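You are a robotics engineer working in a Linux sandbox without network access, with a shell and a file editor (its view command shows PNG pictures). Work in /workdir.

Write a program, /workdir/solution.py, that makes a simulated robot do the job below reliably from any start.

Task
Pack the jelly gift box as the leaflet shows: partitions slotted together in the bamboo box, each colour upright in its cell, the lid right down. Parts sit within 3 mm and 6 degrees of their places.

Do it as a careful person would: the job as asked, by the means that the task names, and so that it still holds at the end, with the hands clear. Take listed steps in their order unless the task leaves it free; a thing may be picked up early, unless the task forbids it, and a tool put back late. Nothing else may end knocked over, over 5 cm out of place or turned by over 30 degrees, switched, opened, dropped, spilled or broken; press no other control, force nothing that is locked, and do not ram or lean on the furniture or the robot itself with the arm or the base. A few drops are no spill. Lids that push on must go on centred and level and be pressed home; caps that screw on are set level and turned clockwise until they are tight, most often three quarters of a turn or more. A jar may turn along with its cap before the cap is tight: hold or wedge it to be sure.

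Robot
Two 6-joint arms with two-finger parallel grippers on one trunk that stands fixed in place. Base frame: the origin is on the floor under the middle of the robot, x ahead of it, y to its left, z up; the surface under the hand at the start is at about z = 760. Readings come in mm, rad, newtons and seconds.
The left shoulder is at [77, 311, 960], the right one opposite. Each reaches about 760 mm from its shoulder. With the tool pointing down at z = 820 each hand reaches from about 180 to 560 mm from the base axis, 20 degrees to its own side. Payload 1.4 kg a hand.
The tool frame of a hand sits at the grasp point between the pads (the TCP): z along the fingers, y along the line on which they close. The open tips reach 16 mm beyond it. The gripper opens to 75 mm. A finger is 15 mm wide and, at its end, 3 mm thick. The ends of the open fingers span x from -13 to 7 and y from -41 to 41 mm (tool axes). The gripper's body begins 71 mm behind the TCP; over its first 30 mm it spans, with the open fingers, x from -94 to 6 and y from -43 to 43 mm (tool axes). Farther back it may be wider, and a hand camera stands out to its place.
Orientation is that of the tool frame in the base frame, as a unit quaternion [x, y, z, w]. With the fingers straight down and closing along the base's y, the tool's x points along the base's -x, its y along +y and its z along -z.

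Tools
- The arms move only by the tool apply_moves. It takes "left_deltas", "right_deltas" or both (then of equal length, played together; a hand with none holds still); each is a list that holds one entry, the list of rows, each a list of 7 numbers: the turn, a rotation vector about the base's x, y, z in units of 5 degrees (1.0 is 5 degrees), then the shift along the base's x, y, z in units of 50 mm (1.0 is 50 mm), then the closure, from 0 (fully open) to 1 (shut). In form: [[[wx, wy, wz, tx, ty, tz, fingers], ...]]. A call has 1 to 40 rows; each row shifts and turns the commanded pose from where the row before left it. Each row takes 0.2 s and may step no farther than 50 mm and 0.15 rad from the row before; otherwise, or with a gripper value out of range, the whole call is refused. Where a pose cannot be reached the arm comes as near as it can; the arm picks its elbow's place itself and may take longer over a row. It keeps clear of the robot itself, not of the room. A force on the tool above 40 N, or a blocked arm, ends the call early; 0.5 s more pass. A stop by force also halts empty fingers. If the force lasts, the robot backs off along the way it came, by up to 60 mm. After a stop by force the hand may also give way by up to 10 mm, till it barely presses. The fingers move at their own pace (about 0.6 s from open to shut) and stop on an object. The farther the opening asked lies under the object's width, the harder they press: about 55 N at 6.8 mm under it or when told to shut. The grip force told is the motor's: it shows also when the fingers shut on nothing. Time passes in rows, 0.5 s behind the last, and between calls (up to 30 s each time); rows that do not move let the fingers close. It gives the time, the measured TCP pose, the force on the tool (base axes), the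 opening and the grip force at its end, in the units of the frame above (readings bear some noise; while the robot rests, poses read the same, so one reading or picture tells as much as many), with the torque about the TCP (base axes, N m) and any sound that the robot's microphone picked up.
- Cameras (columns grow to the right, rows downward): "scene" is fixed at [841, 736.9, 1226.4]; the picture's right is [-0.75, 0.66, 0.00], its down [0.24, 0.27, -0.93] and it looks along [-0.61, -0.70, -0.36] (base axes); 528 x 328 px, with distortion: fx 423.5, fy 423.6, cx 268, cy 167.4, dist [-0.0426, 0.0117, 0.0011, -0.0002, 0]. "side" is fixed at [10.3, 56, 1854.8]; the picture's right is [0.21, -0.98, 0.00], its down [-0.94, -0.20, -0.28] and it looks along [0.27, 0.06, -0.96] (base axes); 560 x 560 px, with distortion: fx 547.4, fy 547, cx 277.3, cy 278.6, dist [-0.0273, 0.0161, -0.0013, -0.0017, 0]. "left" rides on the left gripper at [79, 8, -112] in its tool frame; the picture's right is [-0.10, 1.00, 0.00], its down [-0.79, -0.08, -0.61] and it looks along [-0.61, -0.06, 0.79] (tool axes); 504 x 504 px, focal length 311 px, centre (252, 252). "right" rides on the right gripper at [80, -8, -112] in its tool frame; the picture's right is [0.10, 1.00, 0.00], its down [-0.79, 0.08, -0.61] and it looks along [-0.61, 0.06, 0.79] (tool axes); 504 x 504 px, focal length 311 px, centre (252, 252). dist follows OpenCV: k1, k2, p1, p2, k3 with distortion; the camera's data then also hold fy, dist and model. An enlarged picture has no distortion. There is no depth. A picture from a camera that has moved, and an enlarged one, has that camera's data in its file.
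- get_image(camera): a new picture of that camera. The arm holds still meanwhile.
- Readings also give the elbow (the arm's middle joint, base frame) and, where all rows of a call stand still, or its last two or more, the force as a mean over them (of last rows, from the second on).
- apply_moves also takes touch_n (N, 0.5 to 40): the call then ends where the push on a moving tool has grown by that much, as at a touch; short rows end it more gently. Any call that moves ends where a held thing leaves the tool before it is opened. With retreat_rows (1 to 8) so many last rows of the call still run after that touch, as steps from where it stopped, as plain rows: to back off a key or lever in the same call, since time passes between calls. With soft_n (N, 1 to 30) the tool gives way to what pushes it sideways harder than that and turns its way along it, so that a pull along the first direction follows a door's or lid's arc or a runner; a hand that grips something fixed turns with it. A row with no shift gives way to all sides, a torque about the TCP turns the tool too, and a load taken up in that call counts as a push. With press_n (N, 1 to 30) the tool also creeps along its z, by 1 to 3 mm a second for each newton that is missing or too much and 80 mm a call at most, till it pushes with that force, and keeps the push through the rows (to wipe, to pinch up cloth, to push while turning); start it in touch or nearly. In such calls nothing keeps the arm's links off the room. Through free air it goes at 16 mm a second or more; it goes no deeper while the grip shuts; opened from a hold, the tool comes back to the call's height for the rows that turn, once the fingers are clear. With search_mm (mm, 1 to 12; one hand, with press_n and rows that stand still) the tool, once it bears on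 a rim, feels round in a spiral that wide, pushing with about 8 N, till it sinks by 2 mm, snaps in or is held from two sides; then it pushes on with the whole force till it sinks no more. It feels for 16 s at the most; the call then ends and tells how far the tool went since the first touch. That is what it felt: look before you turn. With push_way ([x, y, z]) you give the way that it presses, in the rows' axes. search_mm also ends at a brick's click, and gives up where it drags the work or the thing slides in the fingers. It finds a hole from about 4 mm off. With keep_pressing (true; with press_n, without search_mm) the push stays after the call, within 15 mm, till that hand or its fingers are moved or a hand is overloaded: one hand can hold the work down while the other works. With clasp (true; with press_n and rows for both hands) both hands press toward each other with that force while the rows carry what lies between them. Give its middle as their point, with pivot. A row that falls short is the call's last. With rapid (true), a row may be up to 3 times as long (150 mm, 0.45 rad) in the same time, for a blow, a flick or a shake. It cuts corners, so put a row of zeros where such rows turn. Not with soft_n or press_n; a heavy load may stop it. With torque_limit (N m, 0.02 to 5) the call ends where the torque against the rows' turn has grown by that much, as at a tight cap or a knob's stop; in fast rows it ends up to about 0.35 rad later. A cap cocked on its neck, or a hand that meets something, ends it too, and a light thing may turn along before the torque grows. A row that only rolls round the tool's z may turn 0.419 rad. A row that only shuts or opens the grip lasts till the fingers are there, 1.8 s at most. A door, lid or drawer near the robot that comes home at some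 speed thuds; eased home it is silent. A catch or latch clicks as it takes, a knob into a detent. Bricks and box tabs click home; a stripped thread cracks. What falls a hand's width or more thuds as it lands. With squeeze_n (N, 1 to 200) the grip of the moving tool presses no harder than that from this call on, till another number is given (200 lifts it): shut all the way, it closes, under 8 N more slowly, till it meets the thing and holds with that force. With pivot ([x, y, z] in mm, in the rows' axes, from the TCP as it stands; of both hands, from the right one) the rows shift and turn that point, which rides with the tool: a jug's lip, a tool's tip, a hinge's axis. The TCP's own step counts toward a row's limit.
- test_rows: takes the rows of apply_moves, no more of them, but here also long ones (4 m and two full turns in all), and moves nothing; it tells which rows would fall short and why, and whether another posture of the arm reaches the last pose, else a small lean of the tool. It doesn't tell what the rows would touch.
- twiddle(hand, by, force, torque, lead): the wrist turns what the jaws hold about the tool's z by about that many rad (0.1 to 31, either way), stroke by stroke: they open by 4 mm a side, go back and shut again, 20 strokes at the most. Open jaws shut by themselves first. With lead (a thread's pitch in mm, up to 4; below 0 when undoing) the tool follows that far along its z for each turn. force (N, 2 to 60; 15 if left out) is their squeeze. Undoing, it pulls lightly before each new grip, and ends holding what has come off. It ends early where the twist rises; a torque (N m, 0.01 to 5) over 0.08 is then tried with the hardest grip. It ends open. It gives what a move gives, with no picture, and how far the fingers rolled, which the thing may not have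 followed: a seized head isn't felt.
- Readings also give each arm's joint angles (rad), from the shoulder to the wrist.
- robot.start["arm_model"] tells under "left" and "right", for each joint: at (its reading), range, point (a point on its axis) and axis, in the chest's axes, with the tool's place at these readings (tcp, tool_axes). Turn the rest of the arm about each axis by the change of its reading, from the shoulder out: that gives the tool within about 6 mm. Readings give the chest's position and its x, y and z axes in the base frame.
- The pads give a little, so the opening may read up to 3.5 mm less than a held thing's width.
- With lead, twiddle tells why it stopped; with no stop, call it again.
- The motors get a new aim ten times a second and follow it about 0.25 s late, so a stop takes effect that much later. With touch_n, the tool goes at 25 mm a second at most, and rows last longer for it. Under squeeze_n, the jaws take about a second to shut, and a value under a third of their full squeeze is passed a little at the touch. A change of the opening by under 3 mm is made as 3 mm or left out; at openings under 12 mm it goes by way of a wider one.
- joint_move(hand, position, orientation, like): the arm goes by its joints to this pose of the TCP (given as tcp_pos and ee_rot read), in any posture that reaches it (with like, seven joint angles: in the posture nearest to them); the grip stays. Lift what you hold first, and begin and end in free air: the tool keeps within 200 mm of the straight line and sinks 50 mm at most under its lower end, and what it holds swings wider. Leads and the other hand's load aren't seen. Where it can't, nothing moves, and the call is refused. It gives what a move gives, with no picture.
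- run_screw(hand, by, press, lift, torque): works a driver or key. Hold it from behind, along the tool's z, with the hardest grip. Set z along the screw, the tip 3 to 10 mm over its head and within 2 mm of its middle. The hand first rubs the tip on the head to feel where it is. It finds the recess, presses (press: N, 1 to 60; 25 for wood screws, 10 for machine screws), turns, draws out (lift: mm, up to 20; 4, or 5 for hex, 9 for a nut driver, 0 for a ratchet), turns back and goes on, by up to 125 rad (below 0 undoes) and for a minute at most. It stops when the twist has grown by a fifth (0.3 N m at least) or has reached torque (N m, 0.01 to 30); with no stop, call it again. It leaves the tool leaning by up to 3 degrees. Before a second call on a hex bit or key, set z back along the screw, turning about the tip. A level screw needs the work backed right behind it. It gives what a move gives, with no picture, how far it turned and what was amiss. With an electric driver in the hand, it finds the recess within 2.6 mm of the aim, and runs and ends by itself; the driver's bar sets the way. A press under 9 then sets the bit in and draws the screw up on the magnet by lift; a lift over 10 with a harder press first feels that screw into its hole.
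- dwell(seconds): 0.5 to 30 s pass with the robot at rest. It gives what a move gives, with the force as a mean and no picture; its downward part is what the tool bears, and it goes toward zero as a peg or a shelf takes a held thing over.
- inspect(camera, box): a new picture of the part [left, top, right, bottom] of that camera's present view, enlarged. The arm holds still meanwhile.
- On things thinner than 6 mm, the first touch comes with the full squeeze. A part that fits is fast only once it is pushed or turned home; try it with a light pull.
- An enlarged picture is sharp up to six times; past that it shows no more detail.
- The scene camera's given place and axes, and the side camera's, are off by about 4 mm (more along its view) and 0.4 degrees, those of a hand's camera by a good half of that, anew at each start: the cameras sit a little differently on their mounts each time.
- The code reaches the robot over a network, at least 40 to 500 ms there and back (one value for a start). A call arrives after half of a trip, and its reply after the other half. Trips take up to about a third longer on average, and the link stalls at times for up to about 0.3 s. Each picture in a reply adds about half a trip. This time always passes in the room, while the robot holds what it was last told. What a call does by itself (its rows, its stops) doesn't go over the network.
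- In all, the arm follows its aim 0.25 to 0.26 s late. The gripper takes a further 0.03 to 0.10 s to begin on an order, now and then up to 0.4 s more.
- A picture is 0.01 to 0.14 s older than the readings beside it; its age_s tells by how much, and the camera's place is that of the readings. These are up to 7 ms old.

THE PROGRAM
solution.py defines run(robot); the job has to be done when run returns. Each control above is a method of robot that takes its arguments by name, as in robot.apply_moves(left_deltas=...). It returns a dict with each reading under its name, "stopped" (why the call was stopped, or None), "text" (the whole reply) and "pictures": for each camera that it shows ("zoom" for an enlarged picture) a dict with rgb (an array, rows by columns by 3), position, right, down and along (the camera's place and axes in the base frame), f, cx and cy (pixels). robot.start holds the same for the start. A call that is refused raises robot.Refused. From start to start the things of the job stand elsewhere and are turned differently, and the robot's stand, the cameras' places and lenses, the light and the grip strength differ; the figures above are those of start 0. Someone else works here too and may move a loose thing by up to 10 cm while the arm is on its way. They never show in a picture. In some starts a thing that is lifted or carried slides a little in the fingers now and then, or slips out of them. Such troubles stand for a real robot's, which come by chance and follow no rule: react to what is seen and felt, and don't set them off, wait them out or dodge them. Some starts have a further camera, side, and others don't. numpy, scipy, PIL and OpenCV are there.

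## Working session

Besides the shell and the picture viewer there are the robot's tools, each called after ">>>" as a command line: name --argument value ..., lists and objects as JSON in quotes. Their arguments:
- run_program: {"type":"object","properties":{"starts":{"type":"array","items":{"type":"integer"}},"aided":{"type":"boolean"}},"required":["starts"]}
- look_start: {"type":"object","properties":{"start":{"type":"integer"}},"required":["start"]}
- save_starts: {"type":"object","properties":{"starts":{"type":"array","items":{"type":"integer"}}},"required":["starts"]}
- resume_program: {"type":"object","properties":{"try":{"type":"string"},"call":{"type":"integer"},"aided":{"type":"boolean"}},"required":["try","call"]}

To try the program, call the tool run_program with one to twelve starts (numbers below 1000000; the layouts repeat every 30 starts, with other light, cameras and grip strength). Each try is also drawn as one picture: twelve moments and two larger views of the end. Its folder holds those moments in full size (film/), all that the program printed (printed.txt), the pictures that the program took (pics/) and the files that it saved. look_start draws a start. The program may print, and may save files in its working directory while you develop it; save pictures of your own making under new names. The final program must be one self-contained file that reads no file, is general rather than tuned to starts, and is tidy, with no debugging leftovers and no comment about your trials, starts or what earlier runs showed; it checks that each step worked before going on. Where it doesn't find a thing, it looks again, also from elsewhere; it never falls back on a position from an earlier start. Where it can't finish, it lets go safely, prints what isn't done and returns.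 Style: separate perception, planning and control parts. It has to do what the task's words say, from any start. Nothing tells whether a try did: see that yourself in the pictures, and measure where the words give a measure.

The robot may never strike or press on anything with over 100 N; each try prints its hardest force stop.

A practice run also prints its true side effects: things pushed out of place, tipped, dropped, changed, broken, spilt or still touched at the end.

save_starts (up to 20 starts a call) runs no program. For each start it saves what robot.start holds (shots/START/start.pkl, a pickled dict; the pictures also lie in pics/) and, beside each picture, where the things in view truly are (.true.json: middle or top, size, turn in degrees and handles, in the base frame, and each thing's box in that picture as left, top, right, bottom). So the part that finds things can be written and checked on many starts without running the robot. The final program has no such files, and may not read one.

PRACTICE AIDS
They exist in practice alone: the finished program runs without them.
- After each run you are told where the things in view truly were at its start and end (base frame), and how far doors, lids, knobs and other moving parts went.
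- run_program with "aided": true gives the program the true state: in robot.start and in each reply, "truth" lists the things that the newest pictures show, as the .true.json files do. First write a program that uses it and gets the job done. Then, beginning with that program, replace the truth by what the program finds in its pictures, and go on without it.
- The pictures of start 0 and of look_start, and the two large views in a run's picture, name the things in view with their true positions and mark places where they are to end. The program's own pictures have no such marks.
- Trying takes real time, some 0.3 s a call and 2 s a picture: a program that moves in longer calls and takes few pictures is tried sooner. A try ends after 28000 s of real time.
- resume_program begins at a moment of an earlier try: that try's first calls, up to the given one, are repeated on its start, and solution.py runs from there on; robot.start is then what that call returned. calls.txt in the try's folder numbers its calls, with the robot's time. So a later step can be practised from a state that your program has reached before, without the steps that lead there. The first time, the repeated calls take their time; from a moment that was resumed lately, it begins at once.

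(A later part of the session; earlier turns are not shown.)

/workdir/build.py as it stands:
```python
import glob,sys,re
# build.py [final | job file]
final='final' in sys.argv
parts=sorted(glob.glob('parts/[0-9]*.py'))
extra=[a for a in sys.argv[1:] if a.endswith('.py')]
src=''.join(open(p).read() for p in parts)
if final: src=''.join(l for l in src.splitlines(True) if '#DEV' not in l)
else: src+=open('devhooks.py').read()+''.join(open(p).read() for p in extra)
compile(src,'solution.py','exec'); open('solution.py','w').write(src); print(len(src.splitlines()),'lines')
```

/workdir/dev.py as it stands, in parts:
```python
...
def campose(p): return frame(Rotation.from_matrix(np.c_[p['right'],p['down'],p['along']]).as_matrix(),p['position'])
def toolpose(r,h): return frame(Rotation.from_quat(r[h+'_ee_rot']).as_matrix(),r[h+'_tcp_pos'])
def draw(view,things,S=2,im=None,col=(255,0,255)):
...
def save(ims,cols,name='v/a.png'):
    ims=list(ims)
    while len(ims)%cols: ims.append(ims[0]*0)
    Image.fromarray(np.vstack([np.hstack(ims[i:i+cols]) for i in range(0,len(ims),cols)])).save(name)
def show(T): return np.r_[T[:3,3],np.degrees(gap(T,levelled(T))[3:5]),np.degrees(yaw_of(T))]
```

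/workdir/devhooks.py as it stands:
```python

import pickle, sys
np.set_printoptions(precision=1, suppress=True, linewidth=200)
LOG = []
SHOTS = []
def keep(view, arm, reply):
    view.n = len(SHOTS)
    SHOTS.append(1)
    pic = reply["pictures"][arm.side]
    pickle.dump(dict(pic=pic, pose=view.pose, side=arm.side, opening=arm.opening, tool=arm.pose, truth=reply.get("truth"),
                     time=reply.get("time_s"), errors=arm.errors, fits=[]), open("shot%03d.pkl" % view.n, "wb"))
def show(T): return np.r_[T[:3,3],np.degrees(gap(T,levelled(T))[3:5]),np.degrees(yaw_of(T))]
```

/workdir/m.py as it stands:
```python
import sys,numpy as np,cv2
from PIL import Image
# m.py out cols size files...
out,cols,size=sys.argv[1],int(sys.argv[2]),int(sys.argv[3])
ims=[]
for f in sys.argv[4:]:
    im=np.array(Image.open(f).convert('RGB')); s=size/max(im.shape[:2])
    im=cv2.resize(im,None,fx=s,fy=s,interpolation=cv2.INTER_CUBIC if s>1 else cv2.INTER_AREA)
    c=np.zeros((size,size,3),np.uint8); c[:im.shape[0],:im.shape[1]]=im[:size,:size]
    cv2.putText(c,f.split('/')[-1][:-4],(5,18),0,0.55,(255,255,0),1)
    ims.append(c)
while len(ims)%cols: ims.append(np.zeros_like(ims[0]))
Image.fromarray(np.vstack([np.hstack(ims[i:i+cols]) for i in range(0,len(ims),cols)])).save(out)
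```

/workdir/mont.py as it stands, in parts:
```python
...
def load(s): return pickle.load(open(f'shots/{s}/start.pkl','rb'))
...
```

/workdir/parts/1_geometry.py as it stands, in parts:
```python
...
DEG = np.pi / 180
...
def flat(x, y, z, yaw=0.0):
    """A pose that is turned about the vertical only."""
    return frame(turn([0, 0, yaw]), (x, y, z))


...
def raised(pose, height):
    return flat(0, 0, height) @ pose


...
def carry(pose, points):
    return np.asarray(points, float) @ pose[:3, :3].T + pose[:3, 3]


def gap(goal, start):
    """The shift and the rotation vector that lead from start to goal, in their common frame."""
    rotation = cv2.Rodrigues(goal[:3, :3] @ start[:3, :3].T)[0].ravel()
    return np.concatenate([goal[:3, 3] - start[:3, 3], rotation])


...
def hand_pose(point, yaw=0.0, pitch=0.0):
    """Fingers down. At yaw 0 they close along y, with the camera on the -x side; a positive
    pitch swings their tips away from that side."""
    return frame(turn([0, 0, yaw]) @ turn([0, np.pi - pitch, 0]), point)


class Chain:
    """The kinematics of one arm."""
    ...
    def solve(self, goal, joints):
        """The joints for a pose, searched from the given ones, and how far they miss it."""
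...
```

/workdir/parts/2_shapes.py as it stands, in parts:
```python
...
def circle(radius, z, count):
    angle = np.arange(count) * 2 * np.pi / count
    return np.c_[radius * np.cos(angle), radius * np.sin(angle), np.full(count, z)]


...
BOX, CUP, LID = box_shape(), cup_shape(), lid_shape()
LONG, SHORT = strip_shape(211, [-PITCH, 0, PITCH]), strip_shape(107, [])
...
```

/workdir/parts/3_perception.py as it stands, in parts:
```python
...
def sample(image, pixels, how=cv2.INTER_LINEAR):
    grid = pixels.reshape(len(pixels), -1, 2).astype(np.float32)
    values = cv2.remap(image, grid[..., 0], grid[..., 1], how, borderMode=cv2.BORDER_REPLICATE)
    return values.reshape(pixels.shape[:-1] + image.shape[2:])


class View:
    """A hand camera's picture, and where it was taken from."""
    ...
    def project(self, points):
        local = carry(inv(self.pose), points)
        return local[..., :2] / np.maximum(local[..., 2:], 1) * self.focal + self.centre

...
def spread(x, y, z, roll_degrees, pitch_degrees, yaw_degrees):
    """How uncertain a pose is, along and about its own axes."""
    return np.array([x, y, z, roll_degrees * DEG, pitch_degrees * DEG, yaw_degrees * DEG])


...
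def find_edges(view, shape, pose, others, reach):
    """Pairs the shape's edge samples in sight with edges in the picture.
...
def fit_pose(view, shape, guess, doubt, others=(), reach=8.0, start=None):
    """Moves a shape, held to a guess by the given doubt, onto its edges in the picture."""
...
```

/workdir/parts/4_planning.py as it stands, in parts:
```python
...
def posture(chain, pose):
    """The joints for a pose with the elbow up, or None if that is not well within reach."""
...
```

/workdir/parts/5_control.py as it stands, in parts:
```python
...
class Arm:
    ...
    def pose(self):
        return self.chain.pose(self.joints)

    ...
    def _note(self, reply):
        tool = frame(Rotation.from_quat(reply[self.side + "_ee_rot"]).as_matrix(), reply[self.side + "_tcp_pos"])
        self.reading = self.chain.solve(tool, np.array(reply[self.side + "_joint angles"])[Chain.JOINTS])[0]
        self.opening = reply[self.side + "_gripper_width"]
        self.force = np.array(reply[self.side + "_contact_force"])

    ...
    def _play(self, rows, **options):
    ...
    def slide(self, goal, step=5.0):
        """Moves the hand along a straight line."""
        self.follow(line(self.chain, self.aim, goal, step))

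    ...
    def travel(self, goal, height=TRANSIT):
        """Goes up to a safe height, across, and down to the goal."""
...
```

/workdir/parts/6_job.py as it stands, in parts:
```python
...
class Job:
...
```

>>> run_program --starts '[9]' --aided true

```text
start 9: the program ran to its end; ended at 278 s after 110 calls; force stops 0; side effects: none; picture: runs/013_start9/film.png
truly, at the start (base frame, mm): bamboo box middle [451.0, -48.0, 773.0], turned -90.0 degrees; jelly cup middle [329.0, 269.0, 783.0], turned -93.0 degrees; jelly cup middle [320.0, 175.0, 783.0], turned 102.0 degrees; jelly cup middle [326.0, 118.0, 783.0], turned 166.0 degrees; jelly cup middle [395.0, 266.0, 783.0], turned 27.0 degrees; jelly cup middle [389.0, 132.0, 783.0], turned 107.0 degrees; jelly cup middle [462.0, 262.0, 783.0], turned 147.0 degrees; jelly cup middle [459.0, 195.0, 783.0], turned -173.0 degrees; jelly cup middle [455.0, 128.0, 783.0], turned -133.0 degrees; long partition middle [378.0, -320.0, 777.0], turned -90.0 degrees; short partition middle [276.0, -320.0, 777.0], turned -90.0 degrees; short partition middle [310.0, -320.0, 777.0], turned -90.0 degrees; short partition middle [344.0, -320.0, 777.0], turned -90.0 degrees; clear lid middle [483.0, -320.0, 799.0], turned -90.0 degrees; blue jelly cup middle [392.0, 199.0, 783.0], turned 67.0 degrees; jelly tray middle [392.0, 199.0, 766.0], turned -93.0 degrees
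truly, at the end (base frame, mm): bamboo box middle [451.0, -48.0, 773.0], turned -90.0 degrees; jelly cup middle [329.0, 269.0, 783.0], turned -93.0 degrees; jelly cup middle [320.0, 175.0, 783.0], turned 102.0 degrees; jelly cup middle [326.0, 118.0, 783.0], turned 166.0 degrees; jelly cup middle [395.0, 266.0, 783.0], turned 27.0 degrees; jelly cup middle [389.0, 132.0, 783.0], turned 107.0 degrees; jelly cup middle [462.0, 262.0, 783.0], turned 147.0 degrees; jelly cup middle [459.0, 195.0, 783.0], turned -173.0 degrees; jelly cup middle [455.0, 128.0, 783.0], turned -133.0 degrees; long partition middle [378.0, -320.0, 777.0], turned -90.0 degrees; short partition middle [276.0, -320.0, 777.0], turned -90.0 degrees; short partition middle [310.0, -320.0, 777.0], turned -90.0 degrees; short partition middle [344.0, -320.0, 777.0], turned -90.0 degrees; clear lid middle [483.0, -320.0, 799.0], turned -90.0 degrees; jelly box leaflet middle [675.0, -50.0, 893.0], turned -90.0 degrees; blue jelly cup middle [392.0, 199.0, 783.0], turned 67.0 degrees
5 4 5 1 mean [ 3. -4.  5. -4.  1.  1.] sd [1.3 3.9 7.1 5.  2.1 2.1] cart [0.65 0.55 0.91 0.15 0.32 0.13]
5 4 2 1 mean [ 0. -4.  7. -5. -1.  1.] sd [2.3 2.2 3.4 2.9 2.2 3.4] cart [0.72 0.69 0.35 0.23 0.21 0.27]
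4 6 1 1 mean [ 1. -5.  4. -2. -3. -1.] sd [1.3 2.7 4.2 3.3 0.7 1.6] cart [0.6  0.64 0.59 0.13 0.27 0.19]
8 3 3 1 mean [-1. -2. -1.  2. -2.  1.] sd [1.9 1.9 5.2 3.8 2.3 3.3] cart [0.74 0.51 0.64 0.18 0.13 0.3 ]
6 2 2 1 mean [-5. -7.  4. -0. -5. -4.] sd [1.  3.3 5.8 5.2 1.8 2.9] cart [0.47 0.37 0.53 0.16 0.29 0.25]
5 4 2 0 mean [ -6. -11.  11.  -2.  -6.  -4.] sd [1.1 3.6 6.3 5.  1.5 2.7] cart [0.43 0.52 0.46 0.2  0.21 0.31]
[  0.  12.  60. -72.   0.   0.]
5 4 5 1 mean [ -5. -15.  14.  -1.   1.  -5.] sd [1.  2.9 5.3 3.5 1.8 1.4] cart [0.74 0.77 2.26 0.29 0.44 0.14]
5 4 2 1 mean [-6. -8.  4.  5. -2. -7.] sd [0.7 2.6 7.2 4.7 2.1 2.3] cart [0.79 0.59 2.11 0.26 0.33 0.23]
4 6 1 1 mean [-4. -7.  5.  4. -3. -7.] sd [1.9 3.2 4.9 3.9 1.1 1.5] cart [0.49 1.01 1.22 0.2  0.27 0.23]
8 3 3 1 mean [ -6. -10.   6.   4.  -2.  -9.] sd [1.3 3.  6.4 3.5 2.4 1.2] cart [0.73 0.66 1.65 0.28 0.29 0.11]
6 2 2 1 mean [ -7. -18.  19.  -3.  -2.  -9.] sd [1.3 3.8 7.  5.1 2.8 2.3] cart [0.56 0.45 1.91 0.37 0.21 0.2 ]
5 4 2 0 mean [ -7. -17.  14.   4.  -2.  -7.] sd [ 1.4  4.5 11.   7.4  1.3  2. ] cart [0.64 1.   1.69 0.17 0.32 0.21]
[ -0.   5.  69. -75.   0.   0.]
```

```bash
cd /workdir; cat > g2.py <<'E'
def run(robot):
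    j=Job(robot); R=j.right; rng=np.random.default_rng(1)
    np.set_printoptions(precision=1)
    G=hand_pose((470,-20,850),1.5,.25)
    R.travel(raised(G,20)); R.slide(G)
    def trip(): return [[0,0,-.1,.1,-.1,.2,0]]*2+[[0,0,.05,-.05,.05,-.1,0]]*4
    def rec(): return gap(R.pose,G)*[1,1,1,1e3,1e3,1e3]
    def series(tag,n,f):
        o=[]
        for i in range(n): f(); o.append(rec())
        print(tag); 
        for k in range(6): print('  ',' '.join('%4.1f'%v[k] if k<3 else '%4.0f'%v[k] for v in o))
    series('one per call',24,lambda:R._play(trip()))
    series('six per call',8,lambda:R._play(trip()*6))
    series('still',10,lambda:R._play([[0]*7]))
    def jm():
        T=raised(G,20); R._note(robot.joint_move(hand='right',position=T[:3,3].tolist(),orientation=Rotation.from_matrix(T[:3,:3]).as_quat().tolist())); R._play([[0,0,0,0,0,-.1,0]]*4+trip())
    series('jm',10,jm)
E
python build.py g2.py
```

```text
790 lines
```

>>> run_program --starts '[9]' --aided true

```text
start 9: the program ran to its end; ended at 154 s after 64 calls; force stops 0; side effects: none; picture: runs/014_start9/film.png
truly, at the start (base frame, mm): bamboo box middle [451.0, -48.0, 773.0], turned -90.0 degrees; jelly cup middle [329.0, 269.0, 783.0], turned -93.0 degrees; jelly cup middle [320.0, 175.0, 783.0], turned 102.0 degrees; jelly cup middle [326.0, 118.0, 783.0], turned 166.0 degrees; jelly cup middle [395.0, 266.0, 783.0], turned 27.0 degrees; jelly cup middle [389.0, 132.0, 783.0], turned 107.0 degrees; jelly cup middle [462.0, 262.0, 783.0], turned 147.0 degrees; jelly cup middle [459.0, 195.0, 783.0], turned -173.0 degrees; jelly cup middle [455.0, 128.0, 783.0], turned -133.0 degrees; long partition middle [378.0, -320.0, 777.0], turned -90.0 degrees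; short partition middle [276.0, -320.0, 777.0], turned -90.0 degrees; short partition middle [310.0, -320.0, 777.0], turned -90.0 degrees; short partition middle [344.0, -320.0, 777.0], turned -90.0 degrees; clear lid middle [483.0, -320.0, 799.0], turned -90.0 degrees; blue jelly cup middle [392.0, 199.0, 783.0], turned 67.0 degrees; jelly tray middle [392.0, 199.0, 766.0], turned -93.0 degrees
truly, at the end (base frame, mm): bamboo box middle [451.0, -48.0, 773.0], turned -90.0 degrees; jelly cup middle [329.0, 269.0, 783.0], turned -93.0 degrees; jelly cup middle [320.0, 175.0, 783.0], turned 102.0 degrees; jelly cup middle [326.0, 118.0, 783.0], turned 166.0 degrees; jelly cup middle [395.0, 266.0, 783.0], turned 27.0 degrees; jelly cup middle [389.0, 132.0, 783.0], turned 107.0 degrees; jelly cup middle [462.0, 262.0, 783.0], turned 147.0 degrees; jelly cup middle [459.0, 195.0, 783.0], turned -173.0 degrees; jelly cup middle [455.0, 128.0, 783.0], turned -133.0 degrees; long partition middle [378.0, -320.0, 777.0], turned -90.0 degrees; short partition middle [276.0, -320.0, 777.0], turned -90.0 degrees; short partition middle [310.0, -320.0, 777.0], turned -90.0 degrees; short partition middle [344.0, -320.0, 777.0], turned -90.0 degrees; clear lid middle [483.0, -320.0, 799.0], turned -90.0 degrees; jelly box leaflet middle [675.0, -50.0, 893.0], turned -90.0 degrees; blue jelly cup middle [392.0, 199.0, 783.0], turned 67.0 degrees
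one per call
    0.8  0.9 -1.8 -0.4 -0.8 -0.4 -2.2 -0.2  1.0 -1.7 -1.3 -3.1 -0.8 -1.5 -3.3 -1.6 -1.9 -2.9 -1.9 -2.8 -1.6 -2.2 -2.1 -0.2
   -1.1 -1.4 -2.5 -1.5 -1.3 -1.6 -1.4 -0.9  0.0 -2.6 -0.9 -2.2 -0.4 -0.6 -0.7 -0.6 -1.9 -1.3 -1.0 -0.9 -1.5 -1.9 -0.5 -0.1
   -4.9 -5.4 -11.7 -8.4 -5.8 -6.8 -10.2 -6.9 -3.9 -10.0 -8.6 -13.5 -4.8 -6.7 -10.3 -9.6 -10.2 -11.2 -10.2 -11.7 -9.3 -10.4 -8.4 -4.4
     -6   -4  -10   -7   -5   -3   -5   -3    0   -8   -4   -7   -3   -5   -7   -5   -7   -5   -5   -7   -5   -8   -5   -3
      7    9   15   15   16   16   19   13   10   22   17   23   16   19   23   19   20   22   19   20   19   22   19   13
     13    9   11    9   12    9   13   12   10   10   12   12   12   13   12   10   10   10   10   13   13   10   13   12
six per call
   -3.0 -4.1 -2.1 -0.7 -2.2 -1.7 -2.0 -1.9
   -2.6 -2.6 -1.3 -2.0 -2.5 -1.6 -1.2 -1.8
   -13.3 -13.9 -10.2 -9.9 -11.5 -10.6 -9.7 -11.2
     -9  -13   -8   -5   -8   -7   -5   -7
     23   28   22   19   25   20   19   20
     10   11   10   10   12   13   10   10
still
   -1.9 -2.0 -2.1 -2.1 -2.2 -2.2 -2.2 -2.3 -2.3 -2.4
   -1.8 -1.7 -1.7 -1.7 -1.7 -1.6 -1.6 -1.6 -1.6 -1.6
   -11.1 -11.1 -11.1 -11.1 -11.1 -11.2 -11.2 -11.2 -11.2 -11.2
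     -7   -7   -7   -7   -7   -7   -7   -7   -7   -8
     20   20   20   20   20   20   20   20   20   22
     10   10   10   10   10   10   10   10   10   13
jm
    1.6  2.6  1.2  2.4  1.7  2.7  1.7  2.3  3.1  1.6
   -2.2 -2.6 -3.3 -2.8 -2.5 -2.8 -4.1 -2.5 -2.8 -3.6
   -3.8 -1.3 -4.8 -0.9  1.1 -0.4 -1.7  0.9  0.4 -3.9
     -3   -2   -3   -2   -3   -2   -4   -3   -0   -3
      9    2    9    2    3    2    8    3    3    6
     -6   -5   -4   -4   -4   -4   -6   -4   -4   -5
```

```bash
cd /workdir; cat >> dev.py <<'E'
def shot(run,n):
    d=pickle.load(open(glob.glob(f'runs/{run:03d}_*/shot{n:03d}.pkl')[0],'rb')); v=View(d['pic'],d['pose'],d['side'],d['opening']); v.d=d; v.n=n; return v
def truth(v,name): return [flat(*t['centre'][:2],t['foot_top_z'][0],t['yaw']*DEG) for t in v.d['truth'] if t['name']==name]
def crop(v,things,point,half=40,S=6):
    im=draw(v,things,S); u=((v.project(np.array(point,float))+.5)*S).astype(int); h=half*S
    im=np.pad(im,((h,h),(h,h),(0,0))); u=np.clip(u,0,504*S); return im[u[1]:u[1]+2*h,u[0]:u[0]+2*h]
E
cat > t3.py <<'E'
from dev import *
o=[]
for n in (13,14,15,16,17,18):
    v=shot(11,n); th=[]
    for nm,sh in (('long partition',LONG),('short partition',SHORT)):
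        for T in truth(v,nm):
            f=fit_pose(v,sh,T,spread(8,8,.1,.1,.1,2),reach=16); print(n,nm[:5],show(f.pose),'%.2f %d'%(f.support,f.count)); th.append((sh,f.pose))
    if n in (14,17,18): o.append(crop(v,th,carry(th[0][1],[60,0,22]) if n==14 else carry(th[0][1],[75,0,11]),62,4))
    if n in (15,17,18): o.append(crop(v,th,carry(th[-1][1],[30,0,22]),62,4))
save(o,3)
E
python t3.py
```

```text
13 long  [ 373.5  -318.83  766.     -0.     -0.    -89.42] 0.91 98
13 short [ 271.97 -320.92  766.      0.      0.    -89.63] 0.95 53
13 short [ 305.85 -320.63  766.     -0.     -0.    -89.56] 0.95 53
13 short [ 339.69 -320.42  766.     -0.     -0.    -89.53] 0.95 53
14 long  [ 373.66 -318.88  765.99   -0.01   -0.    -89.8 ] 0.84 88
14 short [ 272.18 -319.01  766.     -0.      0.    -90.12] 0.95 53
14 short [ 306.02 -318.99  766.     -0.      0.    -90.02] 0.96 48
14 short [ 339.85 -321.47  766.      0.      0.    -89.87] 1.00 32
15 long  [ 373.34 -318.65  766.     -0.     -0.    -89.57] 0.89 51
15 short [ 271.75 -319.02  766.     -0.      0.    -89.93] 1.00 50
15 short [ 305.64 -321.57  766.      0.      0.    -89.8 ] 1.00 32
15 short [ 339.5  -321.36  766.      0.     -0.    -89.74] 0.93 52
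16 long  [ 372.94 -322.72  766.     -0.     -0.    -89.36] 0.81 81
16 short [ 271.35 -321.36  766.      0.      0.    -89.72] 0.95 53
16 short [ 305.33 -321.27  766.      0.      0.    -89.66] 1.00 30
16 short [ 339.13 -321.17  766.     -0.     -0.    -89.48] 0.95 53
17 long  [ 373.96 -318.7   766.     -0.     -0.    -89.55] 0.94 101
17 short [ 276. -320.  766.    0.    0.  -90.] 0.00 0
17 short [ 306.44 -318.03  766.      0.      0.    -89.7 ] 1.00 24
17 short [ 340.22 -320.04  766.     -0.     -0.    -89.64] 0.95 53
18 long  [ 374.01 -319.61  765.99    0.     -0.    -89.52] 0.94 102
18 short [ 276. -320.  766.    0.    0.  -90.] 0.00 0
18 short [ 306.46 -320.59  766.     -0.     -0.    -89.78] 1.00 36
18 short [ 340.26 -317.86  766.     -0.     -0.    -89.64] 0.95 53
```

View /workdir/v/a.png

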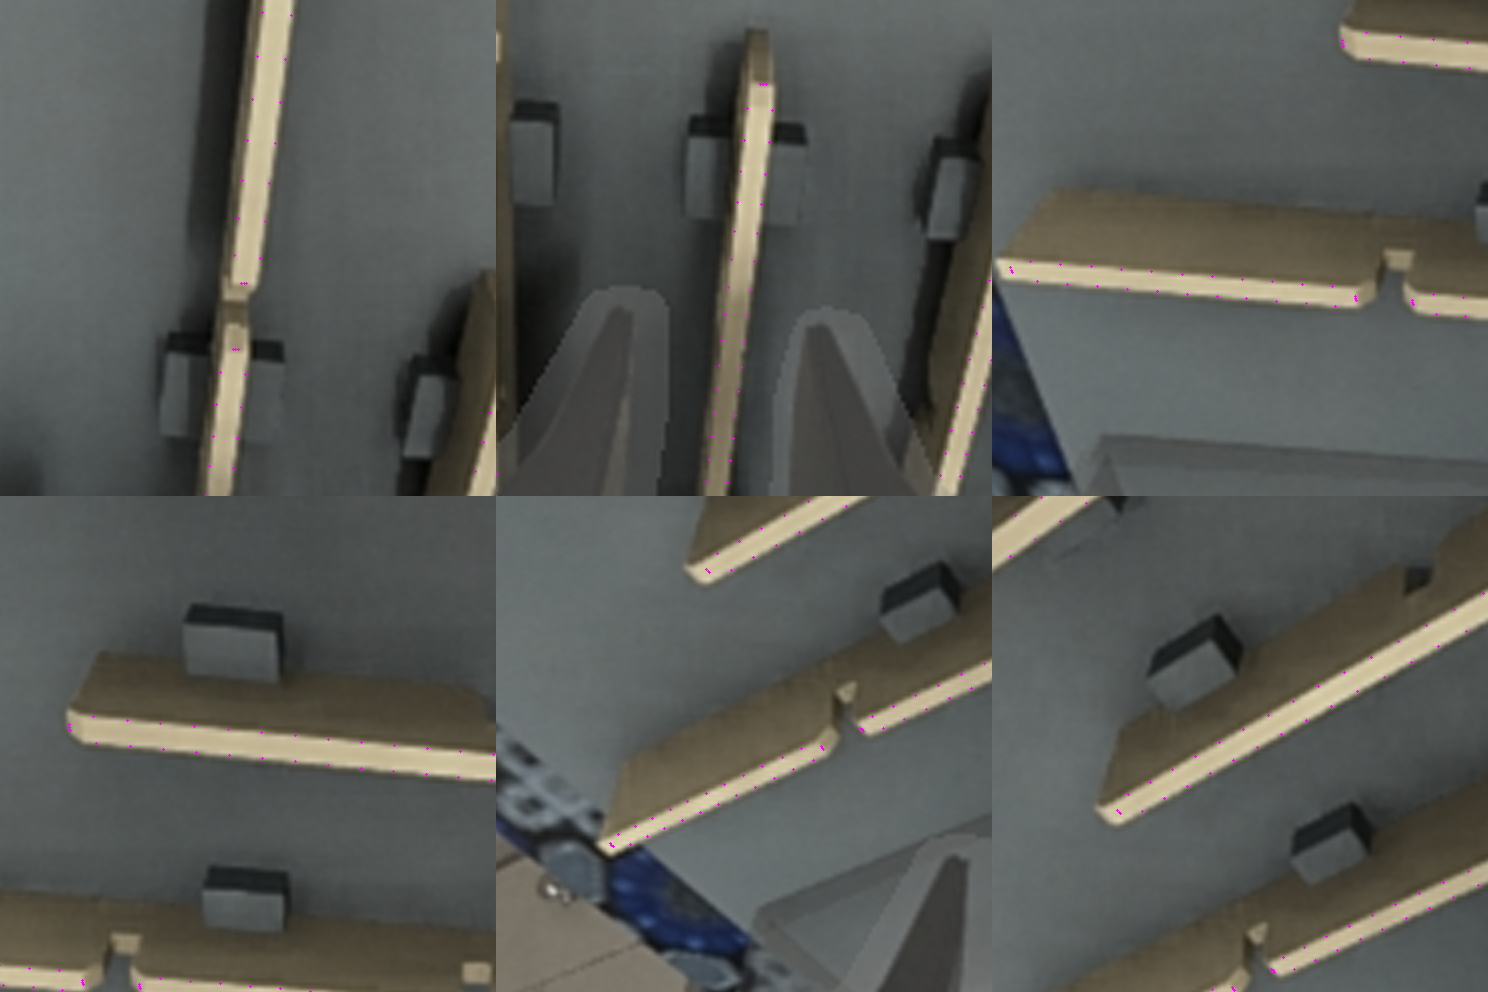

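```bash
cd /workdir; P=runs/005_start0/pics; python m.py v/a.png 4 380 $P/019_zoom.png $P/022_zoom.png $P/027_zoom.png $P/030_zoom.png $P/033_zoom.png $P/034_zoom.png $P/014_zoom.png $P/011_zoom.png; cat $P/027_zoom.json | head -c 600
```

```text
{"position": [196.4, -261.5, 909.8], "right": [-0.0957, 0.9951, -0.0248], "down": [0.5301, 0.072, 0.8449], "along": [0.8425, 0.0677, -0.5343], "f": 1126.1, "cx": 308.2, "cy": 507.6, "age_s": 0.028}
```

View /workdir/v/a.png

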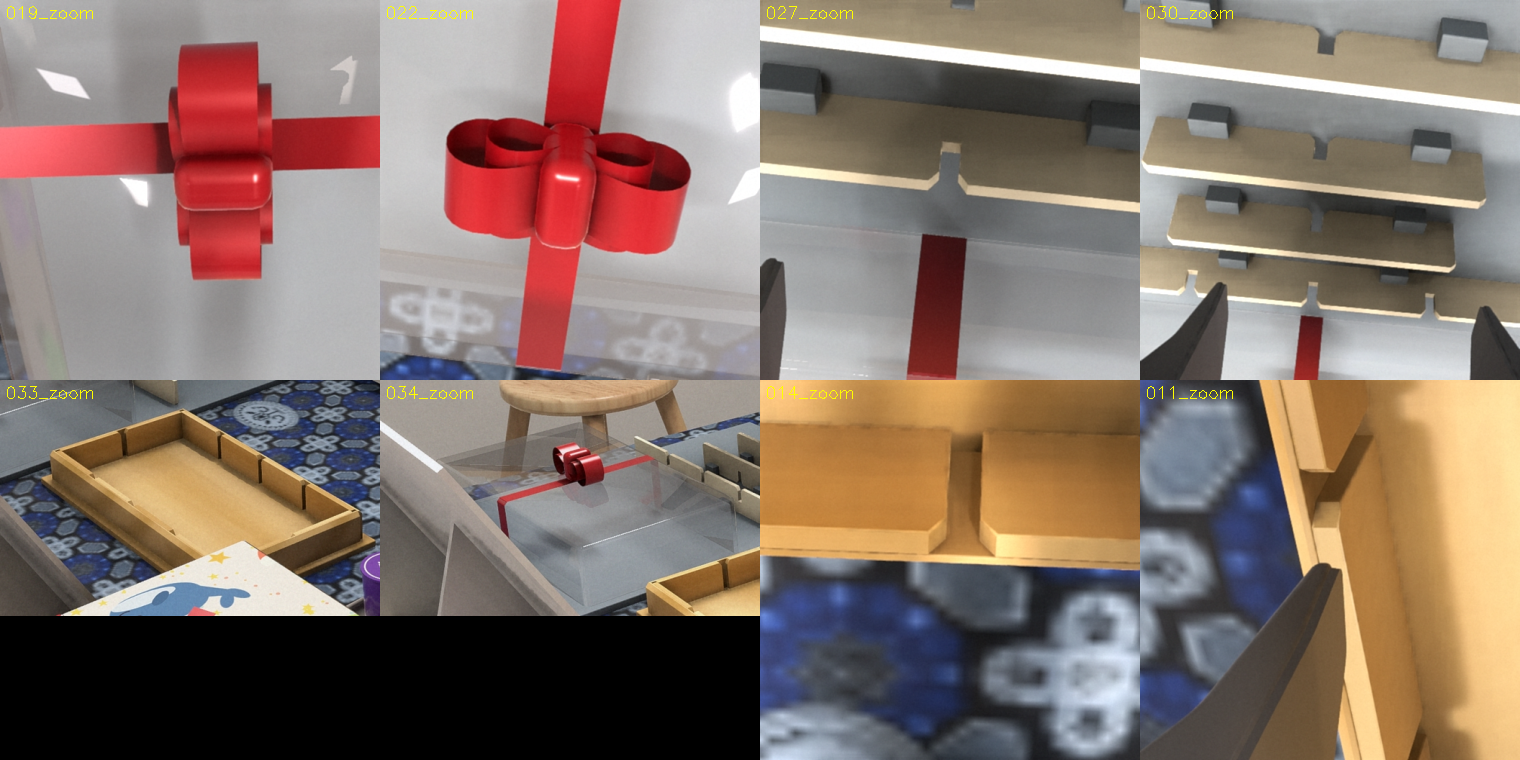

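```bash
cd /workdir; cat > t4.py <<'E'
from dev import *
st=pickle.load(open('shots/0/start.pkl','rb')); ch=Chain(st,'right'); X=inv(toolpose(st,'right'))@campose(st['pictures']['right'])
def load(n):
    p=json.load(open(f'runs/005_start0/pics/{n}.json')); p['rgb']=np.array(Image.open(f'runs/005_start0/pics/{n}.png').convert('RGB'))
    T=campose(p)@inv(X); q=posture(ch,T)
    if q is None: q=ch.solve(T,np.array([0,.3,1.5,1.2,1.57,0]))[0]
    v=View(p,ch.pose(q+np.array([0.77,0.19,-0.08,-3.85,0.54,-4.12])*DEG)@X@flat(-.4,.8,-2.9),'right',75)
    if 'zoom' in n: v.masked[:]=False
    return v
def face(v,T,xs,zs,y,S,axis='xz'):
    x,z=np.meshgrid(np.arange(xs[0],xs[1],1/S),np.arange(zs[1],zs[0],-1/S))
    P={'xz':[x,x*0+y,z],'xy':[x,z,x*0+y],'yz':[x*0+y,x,z]}[axis]
    im=np.clip(sample(v.rgb,v.project(carry(T,np.dstack(P))),cv2.INTER_CUBIC),0,255).astype(np.uint8).copy()
    for a in range(-130,130,2):
        c=(255,0,0) if a%10==0 else (0,0,255)
        for b in range(-70,70,2): cv2.circle(im,(int((a-xs[0])*S),int((zs[1]-b)*S)),1,(255,0,0) if a%10==0 or b%10==0 else (0,0,255),-1)
    return im
v0=load('029_right'); o=[]
for n,sh,T in (('030_zoom',SHORT,flat(271,-258,766,-87*DEG)),('027_zoom',LONG,flat(339,-256,766,-87*DEG))):
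    v0=load('029_right' if n[2]=='0' else '026_right')
    f=fit_pose(v0,sh,T,spread(8,8,.1,.1,.1,2),reach=16); print(show(f.pose),f.support)
    v=load(n); f=fit_pose(v,sh,f.pose,spread(.1,2,.1,.1,.1,1),reach=8); print(show(f.pose),f.support)
    o.append(face(v,f.pose,(-60,60),(-4,27),-1.5,12))
save(o,1)
E
python t4.py
```

```text
[ 274.31 -265.64  766.     -0.     -0.    -85.63] 1.0
[ 274.22 -265.67  766.01   -0.     -0.01  -85.52] 0.9821428571428571
[ 341.68 -260.05  766.      0.     -0.    -85.48] 0.9259259259259259
[ 341.73 -260.05  766.01    0.     -0.01  -85.47] 0.9210526315789473
```

View /workdir/v/a.png

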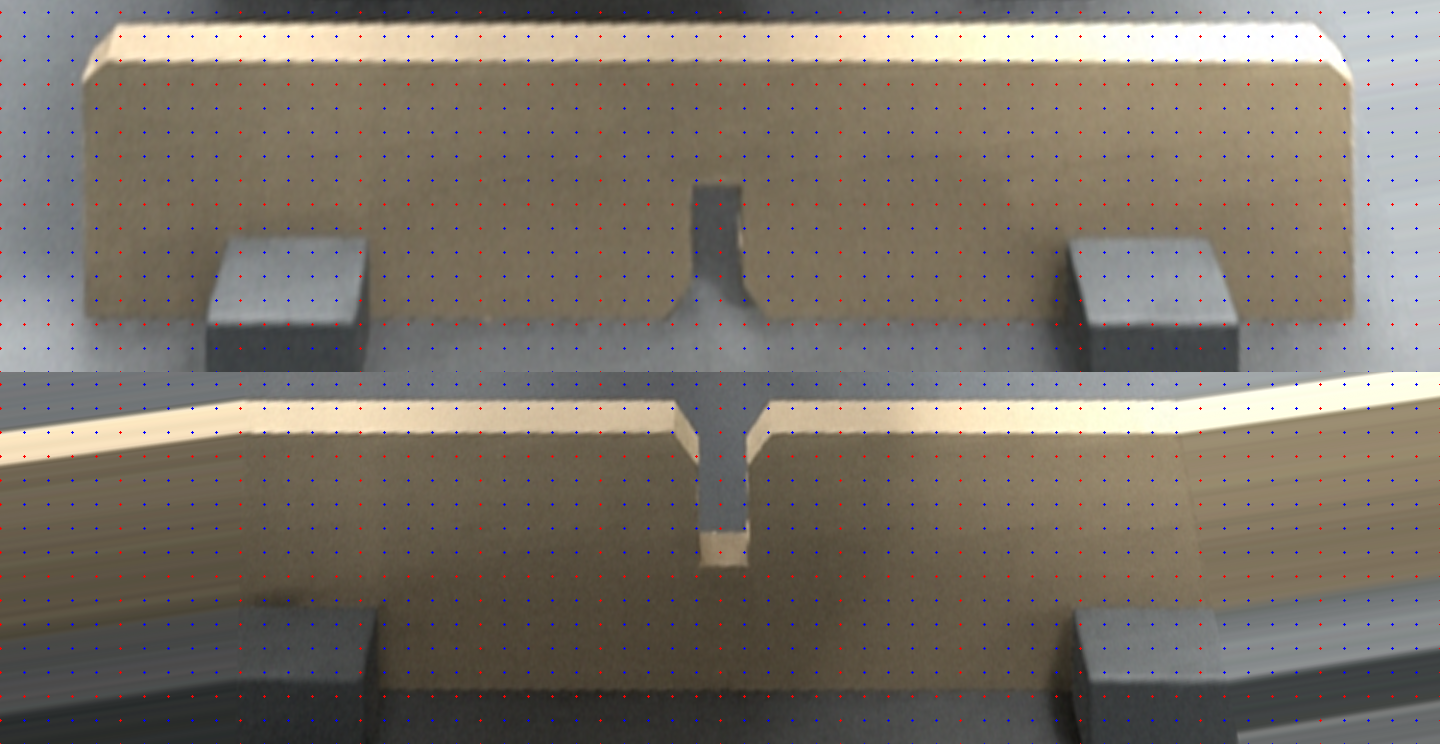

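```bash
cd /workdir; P=runs/005_start0/pics; python - <<'E'
import cv2,numpy as np
from PIL import Image
P='runs/005_start0/pics/'
o=[]
for n in ('004','005','006','010','011','014'):
    im=np.array(Image.open(P+n+'_zoom.png').convert('RGB')).astype(float); g=im.mean(2); lo,hi=np.percentile(g,[12,99.5])
    g=np.clip((g-lo)/(hi-lo),0,1)**1.5*255; s=500/max(g.shape); g=cv2.resize(g,None,fx=s,fy=s); c=np.zeros((500,500)); c[:g.shape[0],:g.shape[1]]=g[:500,:500]; o.append(c)
Image.fromarray(np.vstack([np.hstack(o[:3]),np.hstack(o[3:])]).astype(np.uint8)).save('v/a.png')
E
```

```text
(no output)
```

View /workdir/v/a.png

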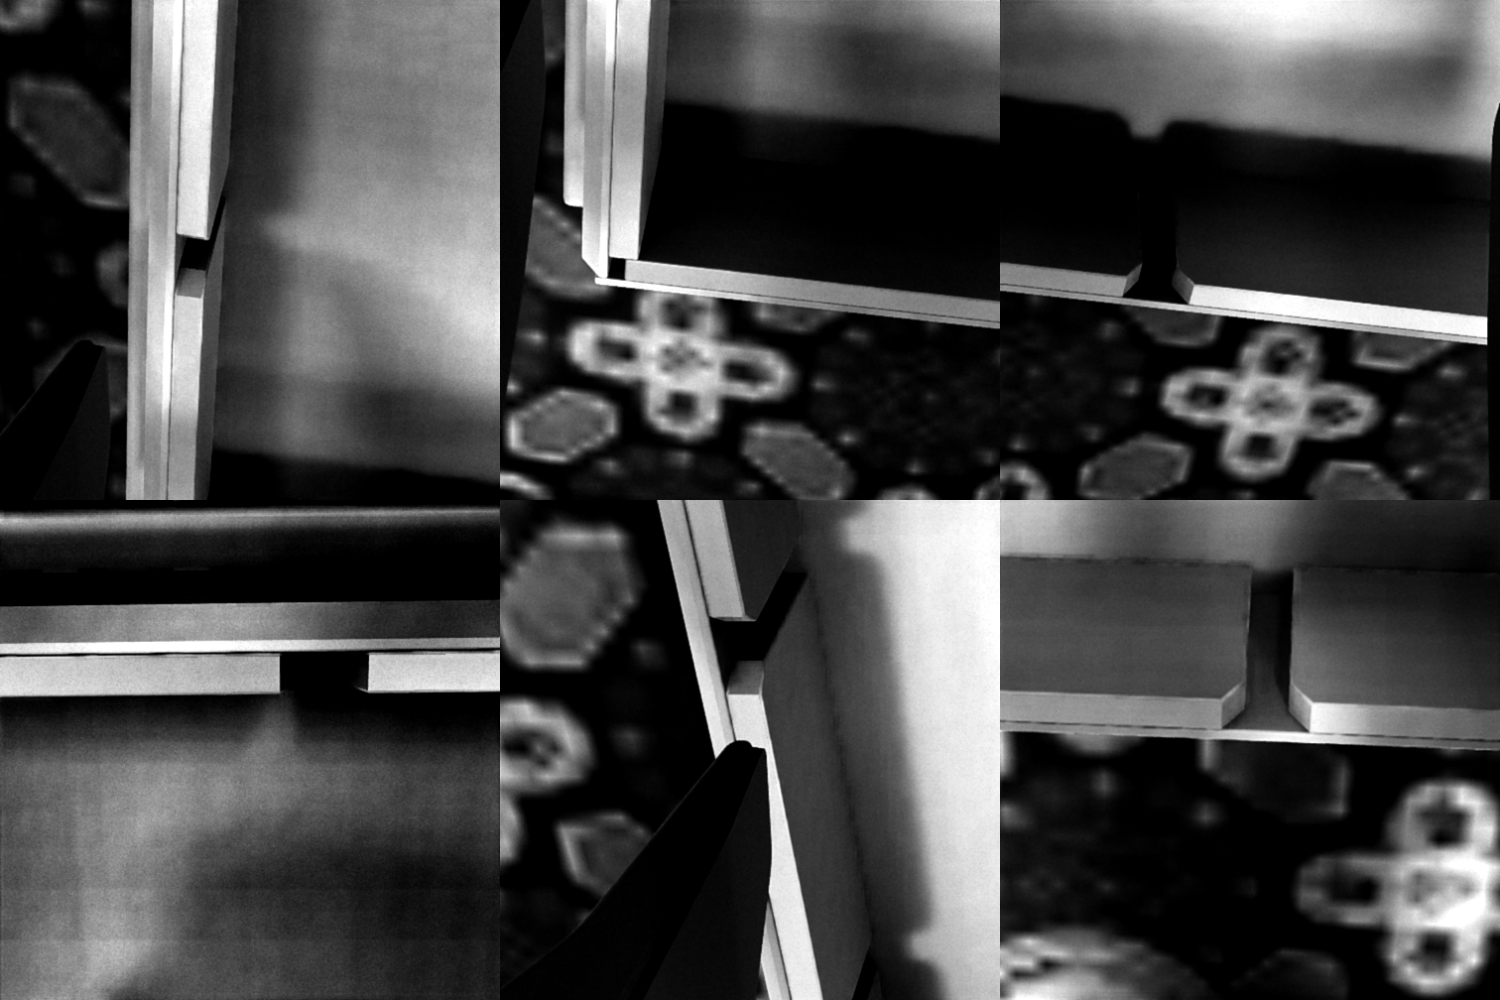

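```bash
cd /workdir; cat >> dev.py <<'E'
def face(v,T,xs,zs,y,S,axis='xz',step=2):
    x,z=np.meshgrid(np.arange(xs[0],xs[1],1/S),np.arange(zs[1],zs[0],-1/S))
    P={'xz':[x,x*0+y,z],'xy':[x,z,x*0+y],'yz':[x*0+y,x,z]}[axis]
    im=np.clip(sample(v.rgb,v.project(carry(T,np.dstack(P))),cv2.INTER_CUBIC),0,255).astype(np.uint8).copy()
    for a in range(-130,130,step):
        for b in range(-70,70,step): cv2.circle(im,(int((a-xs[0])*S),int((zs[1]-b)*S)),1 if a%10==0 and b%10==0 else 0,(255,255,0),-1)
    return im
E
cat > t5.py <<'E'
from dev import *
V=[shot(11,n) for n in range(19,26)]
T0=flat(478.5,-318.5,766,-89.7*DEG)
# ribbon height and width from all views
def res(x):
    T=T0@flat(0,x[3]*0,x[0]-45,x[4]*DEG)@flat(x[2],0,0); o=[]
    for v,(p,u,n,w) in zip(V,M):
        p=p*[x[1]/5,1,1]; o.append(((v.project(carry(T,p))-u)*n).sum(1)*w)
    return np.concatenate(o)
M=[]
for v in V:
    f=fit_pose(v,LID,T0,spread(5,.1,.1,.1,.1,2),reach=16); print(v.n,show(f.pose),'%.2f'%f.support,f.count); M.append(find_edges(v,LID,f.pose,(),3))
r=least_squares(res,[45,5,0,0,0],loss='soft_l1',f_scale=.3); print(r.x,np.std(r.fun))
T=T0@flat(r.x[2],0,0,r.x[4]*DEG); H=r.x[0]
o=[face(v,T,(-120,120),(-70,70),H,3,'xy',10) for v in (V[1],V[3],V[4],V[5])]
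a=np.vstack([np.hstack(o[:2]),np.hstack(o[2:])])
b=np.hstack([face(v,T,(-72,-48),(-5,55),0,10,'yz') for v in (V[1],V[3],V[4],V[5])]+[face(V[2],T,(-24,24),(20,80),-8,10,'xz')])
Image.fromarray(np.vstack([a,b])).save('v/a.png')
E
python t5.py
```

```text
19 [ 478.5  -318.59  766.      0.      0.    -89.55] 0.50 22
20 [ 478.49 -316.7   766.      0.      0.    -89.67] 0.51 19
21 [ 478.5  -319.11  766.      0.      0.    -89.84] 0.50 16
22 [ 478.5  -318.1   766.      0.      0.    -89.69] 0.50 22
23 [ 478.5  -318.78  766.      0.      0.    -89.57] 0.50 24
24 [ 478.5  -319.26  766.     -0.      0.    -88.58] 0.45 19
25 [ 478.5  -317.59  766.      0.      0.    -89.84] 0.50 24
[47.79  6.03 -0.42 -0.   -0.04] 0.44373238309782054
```

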